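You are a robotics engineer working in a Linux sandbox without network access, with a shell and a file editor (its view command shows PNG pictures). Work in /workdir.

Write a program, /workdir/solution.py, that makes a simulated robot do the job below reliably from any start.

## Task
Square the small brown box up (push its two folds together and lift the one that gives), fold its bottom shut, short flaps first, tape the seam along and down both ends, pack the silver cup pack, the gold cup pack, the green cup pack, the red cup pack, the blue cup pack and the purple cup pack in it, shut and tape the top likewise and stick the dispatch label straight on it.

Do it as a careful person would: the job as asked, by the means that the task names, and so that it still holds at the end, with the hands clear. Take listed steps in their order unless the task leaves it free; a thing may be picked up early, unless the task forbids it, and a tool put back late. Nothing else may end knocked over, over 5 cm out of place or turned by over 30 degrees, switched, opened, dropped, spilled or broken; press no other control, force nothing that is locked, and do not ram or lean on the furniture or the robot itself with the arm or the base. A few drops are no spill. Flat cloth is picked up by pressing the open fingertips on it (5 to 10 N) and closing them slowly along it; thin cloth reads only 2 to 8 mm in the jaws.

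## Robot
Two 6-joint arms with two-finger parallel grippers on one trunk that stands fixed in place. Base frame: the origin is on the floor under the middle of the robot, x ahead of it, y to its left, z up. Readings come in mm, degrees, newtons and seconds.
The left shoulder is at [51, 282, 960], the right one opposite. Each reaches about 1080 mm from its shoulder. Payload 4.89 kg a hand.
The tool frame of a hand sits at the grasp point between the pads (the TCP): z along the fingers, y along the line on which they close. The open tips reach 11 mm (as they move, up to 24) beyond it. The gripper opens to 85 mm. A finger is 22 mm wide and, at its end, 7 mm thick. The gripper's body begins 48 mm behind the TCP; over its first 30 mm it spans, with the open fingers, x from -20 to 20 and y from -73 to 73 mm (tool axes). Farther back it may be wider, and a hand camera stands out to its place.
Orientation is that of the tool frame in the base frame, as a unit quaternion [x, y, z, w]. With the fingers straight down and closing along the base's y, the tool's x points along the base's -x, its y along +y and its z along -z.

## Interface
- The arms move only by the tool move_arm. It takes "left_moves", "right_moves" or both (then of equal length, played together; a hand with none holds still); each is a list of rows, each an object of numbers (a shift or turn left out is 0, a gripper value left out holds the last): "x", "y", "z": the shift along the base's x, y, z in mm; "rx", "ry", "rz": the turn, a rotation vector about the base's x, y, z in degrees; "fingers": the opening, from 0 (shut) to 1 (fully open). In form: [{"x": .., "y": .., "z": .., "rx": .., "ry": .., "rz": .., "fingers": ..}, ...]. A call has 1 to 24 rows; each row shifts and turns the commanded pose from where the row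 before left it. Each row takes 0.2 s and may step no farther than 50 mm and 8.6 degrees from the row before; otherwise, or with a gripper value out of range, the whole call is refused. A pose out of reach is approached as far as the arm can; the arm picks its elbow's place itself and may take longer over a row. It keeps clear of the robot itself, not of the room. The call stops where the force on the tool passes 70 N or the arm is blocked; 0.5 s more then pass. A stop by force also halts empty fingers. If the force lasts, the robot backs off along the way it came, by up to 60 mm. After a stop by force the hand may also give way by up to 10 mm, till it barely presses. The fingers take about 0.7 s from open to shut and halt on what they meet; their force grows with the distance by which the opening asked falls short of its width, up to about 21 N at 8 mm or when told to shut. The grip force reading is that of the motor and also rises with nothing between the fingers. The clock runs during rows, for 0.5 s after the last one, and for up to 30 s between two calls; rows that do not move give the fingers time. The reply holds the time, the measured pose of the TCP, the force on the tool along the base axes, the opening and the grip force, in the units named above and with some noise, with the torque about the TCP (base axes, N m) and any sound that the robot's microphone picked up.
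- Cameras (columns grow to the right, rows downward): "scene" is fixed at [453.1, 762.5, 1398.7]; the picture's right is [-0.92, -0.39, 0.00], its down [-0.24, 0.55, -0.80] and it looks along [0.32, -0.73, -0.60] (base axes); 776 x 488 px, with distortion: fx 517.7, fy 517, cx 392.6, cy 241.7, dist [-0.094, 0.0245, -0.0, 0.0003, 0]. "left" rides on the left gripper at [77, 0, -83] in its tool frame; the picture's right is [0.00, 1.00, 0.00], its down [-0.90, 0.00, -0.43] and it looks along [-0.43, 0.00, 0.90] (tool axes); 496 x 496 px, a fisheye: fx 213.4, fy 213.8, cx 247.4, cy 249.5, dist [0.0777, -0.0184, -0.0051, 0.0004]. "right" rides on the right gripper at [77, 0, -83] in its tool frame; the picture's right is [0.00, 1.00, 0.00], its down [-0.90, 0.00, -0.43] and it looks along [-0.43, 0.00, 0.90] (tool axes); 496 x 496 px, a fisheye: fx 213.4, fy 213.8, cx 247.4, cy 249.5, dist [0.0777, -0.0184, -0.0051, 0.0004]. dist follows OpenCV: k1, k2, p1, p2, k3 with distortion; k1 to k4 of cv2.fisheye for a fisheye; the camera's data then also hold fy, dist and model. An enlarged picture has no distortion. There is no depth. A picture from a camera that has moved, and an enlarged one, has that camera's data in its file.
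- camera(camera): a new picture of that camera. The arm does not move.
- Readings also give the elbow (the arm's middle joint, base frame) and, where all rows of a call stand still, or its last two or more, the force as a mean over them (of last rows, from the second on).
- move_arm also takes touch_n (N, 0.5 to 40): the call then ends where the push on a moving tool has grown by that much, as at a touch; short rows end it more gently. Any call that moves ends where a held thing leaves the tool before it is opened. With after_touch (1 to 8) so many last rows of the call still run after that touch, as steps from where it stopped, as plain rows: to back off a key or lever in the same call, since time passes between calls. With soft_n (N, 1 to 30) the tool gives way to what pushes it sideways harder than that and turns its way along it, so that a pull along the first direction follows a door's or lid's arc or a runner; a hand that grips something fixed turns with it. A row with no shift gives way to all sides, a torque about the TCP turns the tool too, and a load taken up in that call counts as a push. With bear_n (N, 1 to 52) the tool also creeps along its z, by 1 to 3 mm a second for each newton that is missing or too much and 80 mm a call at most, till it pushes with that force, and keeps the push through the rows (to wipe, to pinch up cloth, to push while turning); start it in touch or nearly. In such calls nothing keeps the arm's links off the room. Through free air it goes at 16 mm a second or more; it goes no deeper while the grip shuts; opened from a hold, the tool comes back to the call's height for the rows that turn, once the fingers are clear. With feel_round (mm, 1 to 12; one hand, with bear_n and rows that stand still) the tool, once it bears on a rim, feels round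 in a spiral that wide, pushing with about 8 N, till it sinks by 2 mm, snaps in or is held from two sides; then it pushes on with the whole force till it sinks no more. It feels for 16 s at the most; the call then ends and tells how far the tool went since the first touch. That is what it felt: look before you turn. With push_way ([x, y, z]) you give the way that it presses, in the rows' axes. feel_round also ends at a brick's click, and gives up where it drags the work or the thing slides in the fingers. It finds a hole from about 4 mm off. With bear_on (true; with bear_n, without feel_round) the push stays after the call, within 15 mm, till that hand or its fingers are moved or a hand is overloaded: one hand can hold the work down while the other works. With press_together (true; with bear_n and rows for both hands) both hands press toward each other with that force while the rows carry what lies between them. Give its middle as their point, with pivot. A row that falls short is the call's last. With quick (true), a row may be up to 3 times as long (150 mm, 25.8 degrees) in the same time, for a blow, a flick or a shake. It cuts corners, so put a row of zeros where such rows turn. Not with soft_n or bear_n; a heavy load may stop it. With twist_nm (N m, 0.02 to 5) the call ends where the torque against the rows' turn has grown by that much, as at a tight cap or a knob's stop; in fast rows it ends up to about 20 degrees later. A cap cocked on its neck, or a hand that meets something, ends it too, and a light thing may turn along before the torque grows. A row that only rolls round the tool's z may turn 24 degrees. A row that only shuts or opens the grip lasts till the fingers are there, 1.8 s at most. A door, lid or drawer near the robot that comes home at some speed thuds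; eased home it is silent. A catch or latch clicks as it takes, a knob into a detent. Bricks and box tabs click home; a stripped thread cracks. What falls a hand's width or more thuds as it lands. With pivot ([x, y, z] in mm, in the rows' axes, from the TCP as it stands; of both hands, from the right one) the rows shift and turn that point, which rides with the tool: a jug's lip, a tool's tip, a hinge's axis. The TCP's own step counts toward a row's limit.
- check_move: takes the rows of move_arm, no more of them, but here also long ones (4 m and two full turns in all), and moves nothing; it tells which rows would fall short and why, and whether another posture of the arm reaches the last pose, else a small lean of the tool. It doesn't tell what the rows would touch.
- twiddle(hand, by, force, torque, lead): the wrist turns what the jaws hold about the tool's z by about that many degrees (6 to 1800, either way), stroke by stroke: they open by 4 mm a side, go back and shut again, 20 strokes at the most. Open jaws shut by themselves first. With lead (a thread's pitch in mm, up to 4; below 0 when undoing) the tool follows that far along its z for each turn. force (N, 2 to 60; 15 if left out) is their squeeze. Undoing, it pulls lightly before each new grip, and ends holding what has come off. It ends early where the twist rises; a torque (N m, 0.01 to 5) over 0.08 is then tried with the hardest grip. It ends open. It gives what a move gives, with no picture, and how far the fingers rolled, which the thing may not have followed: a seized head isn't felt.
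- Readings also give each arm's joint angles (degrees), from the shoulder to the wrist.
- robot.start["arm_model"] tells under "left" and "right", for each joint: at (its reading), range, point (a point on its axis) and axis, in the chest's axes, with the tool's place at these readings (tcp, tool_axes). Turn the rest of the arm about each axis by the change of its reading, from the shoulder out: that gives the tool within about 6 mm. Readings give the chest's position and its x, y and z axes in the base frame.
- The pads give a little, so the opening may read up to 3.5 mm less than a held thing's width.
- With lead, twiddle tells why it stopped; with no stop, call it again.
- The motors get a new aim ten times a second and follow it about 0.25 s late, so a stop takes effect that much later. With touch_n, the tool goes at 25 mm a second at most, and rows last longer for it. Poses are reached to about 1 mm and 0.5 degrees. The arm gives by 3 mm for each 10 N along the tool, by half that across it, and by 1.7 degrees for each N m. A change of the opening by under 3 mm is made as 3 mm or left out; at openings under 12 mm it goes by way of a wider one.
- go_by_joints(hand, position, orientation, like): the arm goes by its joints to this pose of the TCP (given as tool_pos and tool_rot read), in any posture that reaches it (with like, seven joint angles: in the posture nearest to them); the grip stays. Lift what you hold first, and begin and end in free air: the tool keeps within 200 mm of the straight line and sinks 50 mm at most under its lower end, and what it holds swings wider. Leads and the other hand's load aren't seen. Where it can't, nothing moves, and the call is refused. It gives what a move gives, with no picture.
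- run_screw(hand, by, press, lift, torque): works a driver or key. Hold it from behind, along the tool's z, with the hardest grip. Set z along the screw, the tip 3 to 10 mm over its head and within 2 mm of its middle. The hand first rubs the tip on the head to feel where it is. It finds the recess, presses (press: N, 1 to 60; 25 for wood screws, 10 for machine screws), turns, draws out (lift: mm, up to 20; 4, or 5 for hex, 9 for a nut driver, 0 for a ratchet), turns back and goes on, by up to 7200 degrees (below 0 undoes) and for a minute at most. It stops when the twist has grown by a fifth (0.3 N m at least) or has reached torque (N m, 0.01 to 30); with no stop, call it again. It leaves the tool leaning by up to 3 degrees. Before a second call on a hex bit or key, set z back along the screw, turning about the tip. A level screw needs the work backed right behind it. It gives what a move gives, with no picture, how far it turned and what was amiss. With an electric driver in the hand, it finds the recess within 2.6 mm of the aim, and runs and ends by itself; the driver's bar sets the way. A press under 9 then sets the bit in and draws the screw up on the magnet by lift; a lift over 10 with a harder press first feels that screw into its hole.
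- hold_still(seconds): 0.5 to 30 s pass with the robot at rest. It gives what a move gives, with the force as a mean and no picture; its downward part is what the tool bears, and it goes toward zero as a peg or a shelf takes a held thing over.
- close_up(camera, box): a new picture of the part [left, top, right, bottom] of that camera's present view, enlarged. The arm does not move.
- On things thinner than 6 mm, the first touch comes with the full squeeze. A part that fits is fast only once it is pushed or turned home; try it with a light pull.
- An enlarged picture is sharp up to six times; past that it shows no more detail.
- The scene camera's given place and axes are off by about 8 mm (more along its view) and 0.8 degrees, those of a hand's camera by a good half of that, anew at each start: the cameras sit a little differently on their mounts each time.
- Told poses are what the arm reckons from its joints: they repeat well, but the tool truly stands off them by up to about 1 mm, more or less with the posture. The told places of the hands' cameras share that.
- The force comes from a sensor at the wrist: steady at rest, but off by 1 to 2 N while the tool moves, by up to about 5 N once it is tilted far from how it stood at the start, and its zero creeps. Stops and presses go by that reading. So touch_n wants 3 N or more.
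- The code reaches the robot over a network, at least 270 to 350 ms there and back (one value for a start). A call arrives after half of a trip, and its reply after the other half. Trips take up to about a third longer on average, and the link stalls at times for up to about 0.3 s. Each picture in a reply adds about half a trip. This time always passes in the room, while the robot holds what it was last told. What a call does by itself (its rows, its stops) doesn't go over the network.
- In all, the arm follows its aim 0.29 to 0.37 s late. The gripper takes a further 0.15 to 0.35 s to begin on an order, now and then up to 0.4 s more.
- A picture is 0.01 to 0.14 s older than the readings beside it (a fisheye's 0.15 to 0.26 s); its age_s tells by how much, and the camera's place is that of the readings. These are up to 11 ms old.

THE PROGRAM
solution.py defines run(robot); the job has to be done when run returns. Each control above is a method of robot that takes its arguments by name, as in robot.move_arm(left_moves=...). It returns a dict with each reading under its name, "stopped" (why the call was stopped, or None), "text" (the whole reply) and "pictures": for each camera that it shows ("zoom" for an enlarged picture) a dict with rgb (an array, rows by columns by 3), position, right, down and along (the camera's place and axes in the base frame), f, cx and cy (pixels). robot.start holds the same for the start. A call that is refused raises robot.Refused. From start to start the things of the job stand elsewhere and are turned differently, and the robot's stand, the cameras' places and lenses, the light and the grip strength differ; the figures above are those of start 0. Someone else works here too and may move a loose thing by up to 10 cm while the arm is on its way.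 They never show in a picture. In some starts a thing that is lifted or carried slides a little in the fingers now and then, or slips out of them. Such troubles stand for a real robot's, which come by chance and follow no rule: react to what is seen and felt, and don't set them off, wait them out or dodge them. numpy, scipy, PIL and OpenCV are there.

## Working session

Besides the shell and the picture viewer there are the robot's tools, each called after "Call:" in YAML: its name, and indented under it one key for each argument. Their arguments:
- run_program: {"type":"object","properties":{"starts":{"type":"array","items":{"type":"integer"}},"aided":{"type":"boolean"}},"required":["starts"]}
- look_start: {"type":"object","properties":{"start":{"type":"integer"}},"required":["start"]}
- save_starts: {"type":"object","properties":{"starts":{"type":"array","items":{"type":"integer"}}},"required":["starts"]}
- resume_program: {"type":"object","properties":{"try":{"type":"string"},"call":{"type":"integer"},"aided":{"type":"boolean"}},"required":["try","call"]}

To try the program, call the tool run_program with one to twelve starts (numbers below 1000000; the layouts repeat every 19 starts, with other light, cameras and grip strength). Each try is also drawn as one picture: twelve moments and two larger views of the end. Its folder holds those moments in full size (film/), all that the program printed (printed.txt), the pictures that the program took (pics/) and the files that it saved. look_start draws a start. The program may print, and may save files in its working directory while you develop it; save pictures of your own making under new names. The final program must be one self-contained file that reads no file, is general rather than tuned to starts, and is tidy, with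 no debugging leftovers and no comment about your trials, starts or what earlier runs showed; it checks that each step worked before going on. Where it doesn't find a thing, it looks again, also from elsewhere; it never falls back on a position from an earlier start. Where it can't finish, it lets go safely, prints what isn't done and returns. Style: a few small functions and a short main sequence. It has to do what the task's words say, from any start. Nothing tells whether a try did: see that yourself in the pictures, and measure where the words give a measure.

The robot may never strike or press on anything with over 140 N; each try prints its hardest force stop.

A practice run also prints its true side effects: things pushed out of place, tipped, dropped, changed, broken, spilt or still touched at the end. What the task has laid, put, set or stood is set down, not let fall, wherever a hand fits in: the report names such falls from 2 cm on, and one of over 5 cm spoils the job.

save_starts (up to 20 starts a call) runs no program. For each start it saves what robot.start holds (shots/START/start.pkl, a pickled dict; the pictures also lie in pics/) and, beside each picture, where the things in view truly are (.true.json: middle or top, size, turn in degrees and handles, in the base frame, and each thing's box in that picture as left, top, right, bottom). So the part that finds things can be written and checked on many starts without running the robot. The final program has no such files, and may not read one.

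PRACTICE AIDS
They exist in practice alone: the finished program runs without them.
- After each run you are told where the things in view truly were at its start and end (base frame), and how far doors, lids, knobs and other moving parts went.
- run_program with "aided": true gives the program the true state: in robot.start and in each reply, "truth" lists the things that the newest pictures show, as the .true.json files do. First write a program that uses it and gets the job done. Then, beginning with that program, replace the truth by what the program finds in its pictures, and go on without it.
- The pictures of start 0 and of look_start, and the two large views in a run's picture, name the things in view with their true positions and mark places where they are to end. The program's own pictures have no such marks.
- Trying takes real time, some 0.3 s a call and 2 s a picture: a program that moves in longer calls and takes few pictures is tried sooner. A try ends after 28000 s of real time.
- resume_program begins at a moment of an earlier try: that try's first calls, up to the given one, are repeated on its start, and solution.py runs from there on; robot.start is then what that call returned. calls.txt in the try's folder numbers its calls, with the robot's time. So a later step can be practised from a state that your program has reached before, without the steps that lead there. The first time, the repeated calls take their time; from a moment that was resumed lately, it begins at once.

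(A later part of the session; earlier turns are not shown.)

```bash
cd /workdir/runs
for s in 89 90 91 92 93 94 95 96 97 98 99 100; do echo "== $s"; grep -E "INJECT|GUNDROP|LANDED|^   way|^   stray|TROUBLE|stands 0\.[0-5]" 055_start$s/log.txt | sed -e 's/   */ /g' -e "s/'name': 'red tape gun', //" -e "s/'size.*'yaw'/yaw/" | cut -c1-120; done
```

```text
== 89
INJECT 45 row 12 of 16 [717.3 181.7 935.3]
 stray [621.8 185.8 772. ] 0.72 -> [627.8 186.8 772. ] 180 True 0.86
 way (270, 0, -8, 68.0) -15.1
TROUBLE the hand has no room at a fallen cup pack
== 90
INJECT 45 row 7 of 16 [ 703.9 15.4 1006. ]
 stray [635. -34. 766.] 0.74 -> [637. -35. 766.] 180 True 0.83
 stray [636. -38. 766.] 0.77 -> [636. -35. 766.] 180 True 0.84
 way (180, 0, -10, 52.0) 15.0
INJECT 45 row 11 of 16 [655.6 88.3 970.7]
 stray [657.8 98.8 780. ] 0.94 -> [658.8 99.8 780. ] 0 False 0.98
 way (105, 0, 0, 52.0) -10.4
TROUBLE the hand has no room at a fallen cup pack
== 91
INJECT 45 row 10 of 16 [ 717.6 179.6 1006. ]
 stray [764.4 185.7 772. ] 0.87 -> [758.4 179.7 772. ] 40 True 0.96
 way (220, 20, -15, 52.0) 2.1
 stray [ 759. -136. 766.] 0.94 -> [ 760. -137. 766.] 260 True 0.91
INJECT 45 row 10 of 16 [ 626.3 134.3 1006. ]
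 stray [ 759. -135. 766.] 0.95 -> [ 760. -137. 766.] 260 True 0.91
 stray [666.1 75.6 772. ] 0.8 -> [664.1 78.6 772. ] 280 True 0.96
 way (100, 10, -10, 52.0) -11.9
TROUBLE the hand has no room at a fallen cup pack
== 92
GUNDROP row 12 of 30 [ 644.7 456.5 1011.4] from [706.6 555.4 769. ] 1.1135487761462297
LANDED {'centre': [686.0, 452.0, 788.0], yaw: 26.0, 'tilt': 90, 'foot_top_z': [671.0, 905.0], 'handles': [[602.0, 411.0,
TROUBLE test over
== 93
INJECT 45 row 5 of 16 [ 738.8 -26.2 1006. ]
INJECT 45 row 12 of 16 [656.2 182.9 935.3]
 stray [655.9 184.8 780. ] 1.0 -> [656.9 182.8 780. ] 0 False 1.0
 way (255, 20, 0, 52.0) -5.3
GUNDROP row 21 of 29 [ 525.9 277.6 1100.8] from [730.2 505.2 769. ] 7.736015475300458
LANDED None
TROUBLE test over
== 94
INJECT 45 row 6 of 16 [ 694.3 -13.5 1006. ]
 stray [ 671. -109. 766.] 0.97 -> [ 670. -107. 766.] 210 True 0.97
 stray [ 671. -109. 766.] 0.97 -> [ 670. -108. 766.] 210 True 0.97
 way (210, 0, 0, 52.0) 15.0
INJECT 45 row 4 of 16 [ 742.8 -106.5 975.3]
 stray [877. -96. 766.] 0.81 -> [857. -94. 774.] 0 False 0.73
 way (165, 0, 0, 52.0) 15.0
 stray [ 719. -191. 766.] 0.98 -> [ 722. -186. 766.] 350 True 0.94
 way (350, 0, 0, 52.0) 15.0
GUNDROP row 22 of 30 [ 524.3 277.1 1100.8] from [695.1 587.1 769. ] -9.02140782464927
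LANDED None
TROUBLE test over
== 95
 stands 0.17 [-27.9 -51.5 -52.4] t1
 stray [ 728. -135. 766.] 0.94 -> [ 730. -134. 766.] 90 True 0.91
 stray [ 889. -165. 766.] 0.56 -> [ 882. -166. 766.] 340 True 0.89
INJECT 45 row 7 of 14 [ 723.1 139. 1006. ]
 stray [ 728. -135. 766.] 0.95 -> [ 729. -134. 766.] 90 True 0.89
 stray [693.1 183.2 772. ] 0.93 -> [693.1 181.2 772. ] 100 True 1.0
 stray [798.1 74.2 772. ] 0.86 -> [803.1 72.2 772. ] 350 True 0.9
 stray [ 888. -165. 766.] 0.57 -> [ 882. -166. 766.] 340 True 0.84
 way (280, 10, -5, 52.0) 12.0
 stray [ 728. -135. 766.] 0.95 -> [ 730. -134. 766.] 90 True 0.9
 stray [ 663. -203. 766.] 0.9 -> [ 663. -203. 766.] 260 True 0.85
 stray [797.4 75.9 772. ] 0.87 -> [802.4 72.9 772. ] 350 True 0.87
 stray [ 879. -179. 774.] 0.7 -> [ 882. -165. 766.] 340 True 0.87
 way (170, 25, 15, 52.0) -25.4
TROUBLE the hand has no room at a fallen cup pack
== 96
INJECT 45 row 5 of 16 [ 736.7 -115.5 1006. ]
INJECT 45 row 11 of 16 [655.7 81.3 970.7]
 stray [623.9 72.5 772. ] 0.84 -> [618.9 70.5 772. ] 190 True 0.95
 way (100, -5, 8, 68.0) -28.1
TROUBLE the hand has no room at a fallen cup pack
== 97
GUNDROP row 13 of 32 [ 634.2 491. 1010.9] from [669.4 649.9 769. ] -7.316735815930794
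LANDED {'centre': [659.0, 504.0, 784.0], yaw: 12.0, 'tilt': 90, 'foot_top_z': [654.0, 914.0], 'handles': [[571.0, 485.0,
TROUBLE test over
== 98
INJECT 45 row 9 of 16 [ 722.9 138.3 1006. ]
 stray [739.2 95.9 772. ] 0.9 -> [738.2 95.9 772. ] 320 True 0.92
 way (140, 10, 15, 52.0) 2.9
 stray [ 659. -141. 766.] 0.91 -> [ 658. -143. 766.] 260 True 0.92
 stray [ 659. -141. 766.] 0.91 -> [ 658. -143. 766.] 260 True 0.9
 stray [1000. -32. 766.] 0.54 -> [1014. 29. 766.] 180 True 0.41
 stray [1000. 38. 766.] 0.5 -> [985. 85. 774.] 0 False 0.56
 stray [682.4 194.5 772. ] 0.47 -> [682.4 193.5 772. ] 0 True 0.56
 stray [ 954. -237. 766.] 0.38 -> [ 973. -234. 766.] 180 True 0.47
 stray [ 832. -313. 766.] 0.56 -> [ 838. -315. 766.] 0 True 0.48
 stray [997. -32. 766.] 0.54 -> [1014. 29. 766.] 180 True 0.41
 stray [680.7 192.2 772. ] 0.52 -> [681.7 195.2 772. ] 0 True 0.54
 stray [994. 37. 766.] 0.52 -> [986. 85. 774.] 0 False 0.54
 stray [719.7 96.2 780. ] 0.46 -> [717.7 91.2 780. ] 0 False 0.36
 stray [610. 22. 774.] 0.4 -> [612. 7. 766.] 180 True 0.48
 stray [884. 69. 766.] 0.36 -> [881. 80. 766.] 90 True 0.45
INJECT 45 row 14 of 16 [725.2 83.3 865. ]
 stray [654.3 76.6 772. ] 0.88 -> [658.3 77.6 772. ] 190 True 0.9
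 stray [1000. -32. 766.] 0.55 -> [1011. 29. 766.] 180 True 0.41
 stray [ 835. -314. 766.] 0.53 -> [ 841. -312. 766.] 0 True 0.48
 stray [994. 37. 766.] 0.52 -> [1001. 40. 766.] 90 True 0.54
 stray [965. 91. 774.] 0.4 -> [1000. 105. 766.] 90 True 0.78
 stray [679.3 171.6 772. ] 0.39 -> [682.3 192.6 772. ] 0 True 0.51
 stray [880. 63. 766.] 0.36 -> [874. 79. 766.] 80 True 0.43
 stray [ 553. -210. 766.] 0.29 -> [ 594. -239. 766.] 270 True 0.45
 way (100, 5, 0, 68.0) -2.0
 stray [ 836. -312. 766.] 0.56 -> [ 855. -323. 766.] 90 True 0.48
 stray [1000. -32. 766.] 0.55 -> [1014. 29. 766.] 180 True 0.4
 stray [994. 37. 766.] 0.52 -> [986. 85. 774.] 0 False 0.56
 stray [675.9 178.8 772. ] 0.49 -> [681.9 181.8 772. ] 10 True 0.53
 stray [879. 59. 766.] 0.38 -> [876. 87. 766.] 270 True 0.4
 stray [796. 21. 774.] 0.37 -> [795. 8. 766.] 190 True 0.36
 stray [996. 97. 766.] 0.33 -> [1000. 107. 766.] 90 True 0.82
 stray [1000. -32. 766.] 0.54 -> [1012. 28. 766.] 180 True 0.4
 stray [ 835. -314. 766.] 0.54 -> [ 847. -312. 766.] 0 True 0.47
 stray [995. 37. 766.] 0.52 -> [986. 85. 774.] 0 False 0.55
 stray [656.7 172. 780. ] 0.51 -> [670.7 184. 772. ] 0 True 0.65
 stray [877. 56. 766.] 0.38 -> [864. 79. 766.] 270 True 0.39
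 stray [965. 94. 774.] 0.37 -> [1002. 109. 766.] 270 True 0.81
 stray [ 553. -207. 766.] 0.29 -> [ 589. -246. 774.] 0 False 0.44
 way (180, 25, -8, 68.0) -198.7
TROUBLE the hand has no room at a fallen cup pack
== 99
INJECT 45 row 12 of 16 [623.6 132.8 935.3]
 stray [605.4 79.9 772. ] 0.78 -> [604.4 75.9 772. ] 270 True 0.96
 way (90, 0, 15, 52.0) -31.7
TROUBLE the hand has no room at a fallen cup pack
== 100
INJECT 45 row 8 of 17 [ 698.1 48.7 1006. ]
 stray [ 790. -253. 766.] 0.82 -> [ 792. -251. 766.] 280 True 0.87
INJECT 45 row 13 of 16 [722.7 183.4 932. ]
 stray [ 790. -253. 766.] 0.83 -> [ 792. -251. 766.] 280 True 0.85
 stray [629.1 198.4 772. ] 0.83 -> [637.1 193.4 772. ] 180 True 0.88
 way (270, 5, -8, 68.0) -9.0
TROUBLE the hand has no room at a fallen cup pack
```

```bash
cd /workdir/dev; ls; wc -l a_base.py b_eyes.py c_find.py d_steps.py e_main.py
```

```text
a_base.py
b_aid.py
b_eyes.py
build.py
c_find.py
d_steps.py
dry.py
dry_stray.py
e_main.py
ends.py
exp.py
insp.py
kin.py
last.sh
lay.py
mc.py
mk.sh
mock.py
mont.py
old
pic.py
py
steps.sh
stocks.py
strays.py
tv.py
vis.py
  264 a_base.py
  244 b_eyes.py
  127 c_find.py
  766 d_steps.py
   33 e_main.py
 1434 total
```

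```bash
cd /workdir/dev; cat a_base.py; cat e_main.py
```

```text
"""Squares up a flat carton, tapes its bottom, packs six cup packs, tapes its top and labels it."""
import re
from contextlib import suppress
from functools import partial
from itertools import product

import cv2
import numpy as np
from scipy.optimize import least_squares
from scipy.spatial.transform import Rotation

# Lengths are in mm, angles in degrees. A pose is (TCP position, tool axes, finger opening).
TABLE, BOX_FLOOR = 740.0, 746.0
HALF_LONG, HALF_WIDE, WALL, FLAP, CARD = 130.0, 90.0, 101.0, 90.0, 3.6
CUP_WIDE, CUP_HIGH = 52.0, 68.0
HANDS = ("left", "right")
SHOULDER = {"left": np.array([60, 420, 960]), "right": np.array([60, -420, 960])}
X, Y, UP = np.eye(3)


class Trouble(Exception):
    """A step did not work."""


def require(condition, what):
    if not condition:
        raise Trouble(what)


# ---------------------------------------------------------------- geometry

def vec(*values):
    return np.array(values, float)


def unit(v):
    return v / np.linalg.norm(v, axis=-1, keepdims=True)


def sin(angle):
    return np.sin(np.radians(angle))


def cos(angle):
    return np.cos(np.radians(angle))


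def heading(azimuth):
    return vec(cos(azimuth), sin(azimuth), 0)


def turn(axis, angle):
    return Rotation.from_rotvec(unit(axis) * angle, degrees=True).as_matrix()


def axes(z, x):
    """The frame with this z and with its x as near to the given one as can be."""
    z = unit(z)
    x = unit(x - z * (x @ z))
    return np.column_stack([x, np.cross(z, x), z])


def hand(camera, toward=0, lean=0):
    """Fingers down, the camera at one azimuth, the wrist leaning toward another."""
    return turn(heading(toward + 90), lean) @ axes(-UP, heading(camera))


def to_shoulder(side, pose):
    """From the wrist to the point that the arm swings about."""
    return SHOULDER[side] - (pose[0] - 242 * pose[1][:, 2])


def overreach(side, pose):
    return max(0.0, np.linalg.norm(to_shoulder(side, pose)) - 908)


def within_reach(side, pose):
    return shifted(pose, unit(to_shoulder(side, pose) * (1, 1, 0)) * overreach(side, pose))


def reaching(side, point, camera):
    """Fingers down, the wrist leaning toward the shoulder where the point is far from it."""
    upright = (point + 50 * UP, hand(camera))
    dx, dy, _ = to_shoulder(side, upright)
    return hand(camera, np.degrees(np.arctan2(dy, dx)), min(30, overreach(side, upright) / 3))


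def facing(point, target, camera, opening=1.0):
    """The pose at the point with the fingers toward the target, which the hand's camera then sees well."""
    return point, axes(target - point, heading(camera)), opening


def finger_reach(opening):
    return 11 + 13 * np.sqrt(1 - opening ** 2)


def tip_at(point, R, opening, edge=0):
    """The pose with the fingertips at the point, or with their edge at tool x = edge."""
    return point - R @ vec(edge, 0, finger_reach(opening)), R, opening


def tip_on(point, normal, R, opening):
    """The pose whose fingertips just rest on a plane."""
    rise = 11 * abs(R[:, 0] @ normal) + (7 + 42.5 * opening) * abs(R[:, 1] @ normal)
    return tip_at(point + normal * rise, R, opening)


def shifted(pose, by):
    return (pose[0] + by, *pose[1:])


def raised(pose, height):
    return shifted(pose, UP * height)


def at_height(pose, z):
    return raised(pose, z - pose[0][2])


def withdrawn(pose, distance):
    return shifted(pose, -pose[1][:, 2] * distance)


def opened(pose, opening):
    return pose[0], pose[1], opening


class Place:
    """A level frame: u along its yaw, n to the left of that, z up."""

    def __init__(self, x, y, z, yaw):
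        self.origin, self.yaw = vec(x, y, z), yaw
        self.R = turn(UP, yaw)
        self.u, self.n = self.R[:, 0], self.R[:, 1]

    def at(self, u=0, n=0, z=0):
        return self.origin + self.R @ vec(u, n, z)

    def hand(self, camera, toward=0, lean=0):
        return hand(self.yaw + camera, self.yaw + toward, lean)

    def toward(self, other, share):
        return Place(*(self.origin + share * (other.origin - self.origin)), self.yaw + share * (other.yaw - self.yaw))

    def near(self, other, distance, angle):
        return np.linalg.norm((self.origin - other.origin)[:2]) < distance and abs(self.yaw - other.yaw) < angle

    def discs(self, spots):
        """From (u, n, radius) to (x, y, radius)."""
        return np.array([(*self.at(u, n)[:2], radius) for u, n, radius in spots])

    def outside(self, half_u, half_n, points):
        """How far the points lie outside a rectangle round this place; below zero within it."""
        out = abs((points[..., :2] - self.origin[:2]) @ self.R[:2, :2]) - (half_u, half_n)
        return np.linalg.norm(np.maximum(out, 0), axis=-1) + np.minimum(out.max(-1), 0)

    def gap(self, half_u, half_n, discs):
        """The room between that rectangle and the nearest of the discs."""
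        return (self.outside(half_u, half_n, discs) - discs[:, 2]).min()


# ---------------------------------------------------------------- motion

WORK_AREA = vec(705, 170, 860)
HOME = {"left": facing(vec(600, 400, 1100), WORK_AREA, 165), "right": facing(vec(570, -90, 1100), WORK_AREA, 200)}


class Arms:
    """Moves the two hands through lists of poses, keeps the latest readings and takes pictures."""

    def __init__(self, robot):
        self.robot, self.reply = robot, robot.start
        self.aim = {h: self.pose(h) for h in HANDS}
        self.heard, self.holds = [], dict.fromkeys(HANDS, False)
        self.mount = {h: np.zeros(6) for h in HANDS}
        self.cast = {h: np.zeros(2) for h in HANDS}

    def read(self, side, name):
        return np.array(self.reply[f"{side}_{name}"], float)

    def pose(self, side):
        return (self.read(side, "tool_pos"), Rotation.from_quat(self.read(side, "tool_rot")).as_matrix(),
                float(np.clip(self.width(side) / 85, 0, 1)))

    def width(self, side):
        return float(self.read(side, "gripper_width"))

    def force(self, side):
        return self.read(side, "contact_force")

    def rest(self, seconds=0.5):
        self.reply = self.robot.hold_still(seconds=seconds)

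    def views(self, *sides):
        """Pictures from hands at rest in free air, whose aim is set right at the same time."""
        self.rest()
        self.aim.update({h: opened(self.pose(h), self.aim[h][2]) for h in sides})
        return [View(self.robot.camera(camera=h)["pictures"][h], h, self.mount[h], self.cast[h]) for h in sides]

    def grip(self, opening, *sides):
        self.reply = self.robot.move_arm(**{f"{h}_moves": [{"fingers": float(opening)}] for h in sides})
        self.holds.update({h: opening < self.aim[h][2] for h in sides})
        self.aim.update({h: opened(self.aim[h], opening) for h in sides})

    def _steps(self, ways, step, swing):
        """Cuts the ways into poses that lie one row apart."""
        last, steps = {h: self.aim[h] for h in ways}, []
        for i in range(max(map(len, ways.values()))):
            goal = {h: way[min(i, len(way) - 1)] for h, way in ways.items()}
            shift = {h: goal[h][0] - last[h][0] for h in ways}
            spin = {h: Rotation.from_matrix(goal[h][1] @ last[h][1].T).as_rotvec() for h in ways}
            size = max(max(np.linalg.norm(shift[h]) / step, np.degrees(np.linalg.norm(spin[h])) / swing) for h in ways)
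            for s in np.linspace(0, 1, max(1, int(np.ceil(size - 1e-6))) + 1)[1:]:
                steps.append({h: (last[h][0] + s * shift[h], Rotation.from_rotvec(s * spin[h]).as_matrix() @ last[h][1],
                                  goal[h][2]) for h in ways})
            last = goal
        return steps

    def _rows(self, side, poses):
        rows = []
        for a, b in zip([self.aim[side]] + poses, poses):
            change = np.r_[b[0] - a[0], Rotation.from_matrix(b[1] @ a[1].T).as_rotvec(degrees=True)]
            rows.append(dict(zip(("x", "y", "z", "rx", "ry", "rz"), map(float, change)), fingers=float(b[2])))
        return rows

    def move(self, step=40, swing=8, touch=None, lost=None, **ways):
        """Follows the ways (left=[pose, ...], right=[...]) and tells whether that ended early.

        It does at a touch (N), and where the robot reports that its load is gone and lost() confirms that."""
        options = {"touch_n": touch} if touch else {}
        steps = self._steps(ways, step, swing)
        while steps:
            batch = steps[:int(np.ceil(len(steps) / np.ceil(len(steps) / 24)))]
            rows = {f"{h}_moves": self._rows(h, [s[h] for s in batch]) for h in ways}
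            self.reply = self.robot.move_arm(**rows, **options)
            self.heard += re.findall(r"\w+", self.reply["text"].partition("heard:")[2].partition("\n")[0])
            why = self.reply["stopped"]
            require("out of reach" not in self.reply["text"], "a pose is out of reach")
            if not why:
                self.aim.update(batch[-1])
                steps = steps[len(batch):]
                continue
            self.aim.update({h: opened(self.pose(h), batch[0][h][2]) for h in ways})
            if "as much as was asked" in why:
                return True
            require("left the tool" in why, why)
            if lost and lost():
                return True
            done = int(why.split("row")[1].split()[0].strip(":"))
            rest = steps[min(done, len(batch)) - 1:]
            steps = self._steps({h: [s[h] for s in rest] for h in ways}, step * 1.1 if step < 40 else step, swing)
        return False

    def both(self, *pairs, sides=HANDS, **how):
        """Like move, through poses that are given as {"left": pose, "right": pose}."""
        return self.move(**{h: [pair[h] for pair in pairs] for h in sides}, **how)

    def rise(self, height, *sides):
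        self.move(**{h: [raised(self.aim[h], height)] for h in sides})

    def home(self, *sides, back=0):
        """Straight up, then to where the hands overlook the work."""
        over = {h: within_reach(h, at_height(self.aim[h], max(1040, self.aim[h][0][2]))) for h in sides}
        self.move(**{h: [over[h], shifted(HOME[h], vec(-back, 0, back))] for h in sides})


# ---------------------------------------------------------------- the job

STEPS = (("square the box up", square_up), ("stand it bottom up", stand_up), ("fold the bottom shut", fold_bottom),
         ("tape the bottom", tape_seam), ("turn the box over", turn_over), ("pack the cup packs", pack),
         ("fold the top shut", fold_top), ("tape the top", tape_seam), ("stick the label on", label_box))


def let_go(arms):
    """Lowers what the hands hold till it rests, opens them and takes them away from the work."""
    arms.aim = {h: opened(arms.pose(h), arms.aim[h][2]) for h in HANDS}
    for side in (h for h in HANDS if arms.holds[h]):
        with suppress(Trouble, arms.robot.Refused):
            arms.move(step=5, touch=5, **{side: [at_height(arms.aim[side], TABLE + 30)]})
        arms.grip(0.8, side)
    with suppress(Trouble, arms.robot.Refused):
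        arms.home(*HANDS)


def run(robot):
    arms, todo = Arms(robot), list(STEPS)
    arms.robot = Tap(robot)  # dev
    try:
        bench = resumed(arms, todo) or Bench(arms)  # dev: bench = Bench(arms)
        while todo:
            begin(arms, bench, todo)  # dev
            todo[0][1](arms, bench)
            todo.pop(0)
    except (Trouble, robot.Refused) as trouble:
        log("TROUBLE", trouble); truth(arms, "box", "scene")  # dev
        let_go(arms)
        print(f"Stopped, because {trouble}. Not done: {', '.join(name for name, _ in todo)}.")
```

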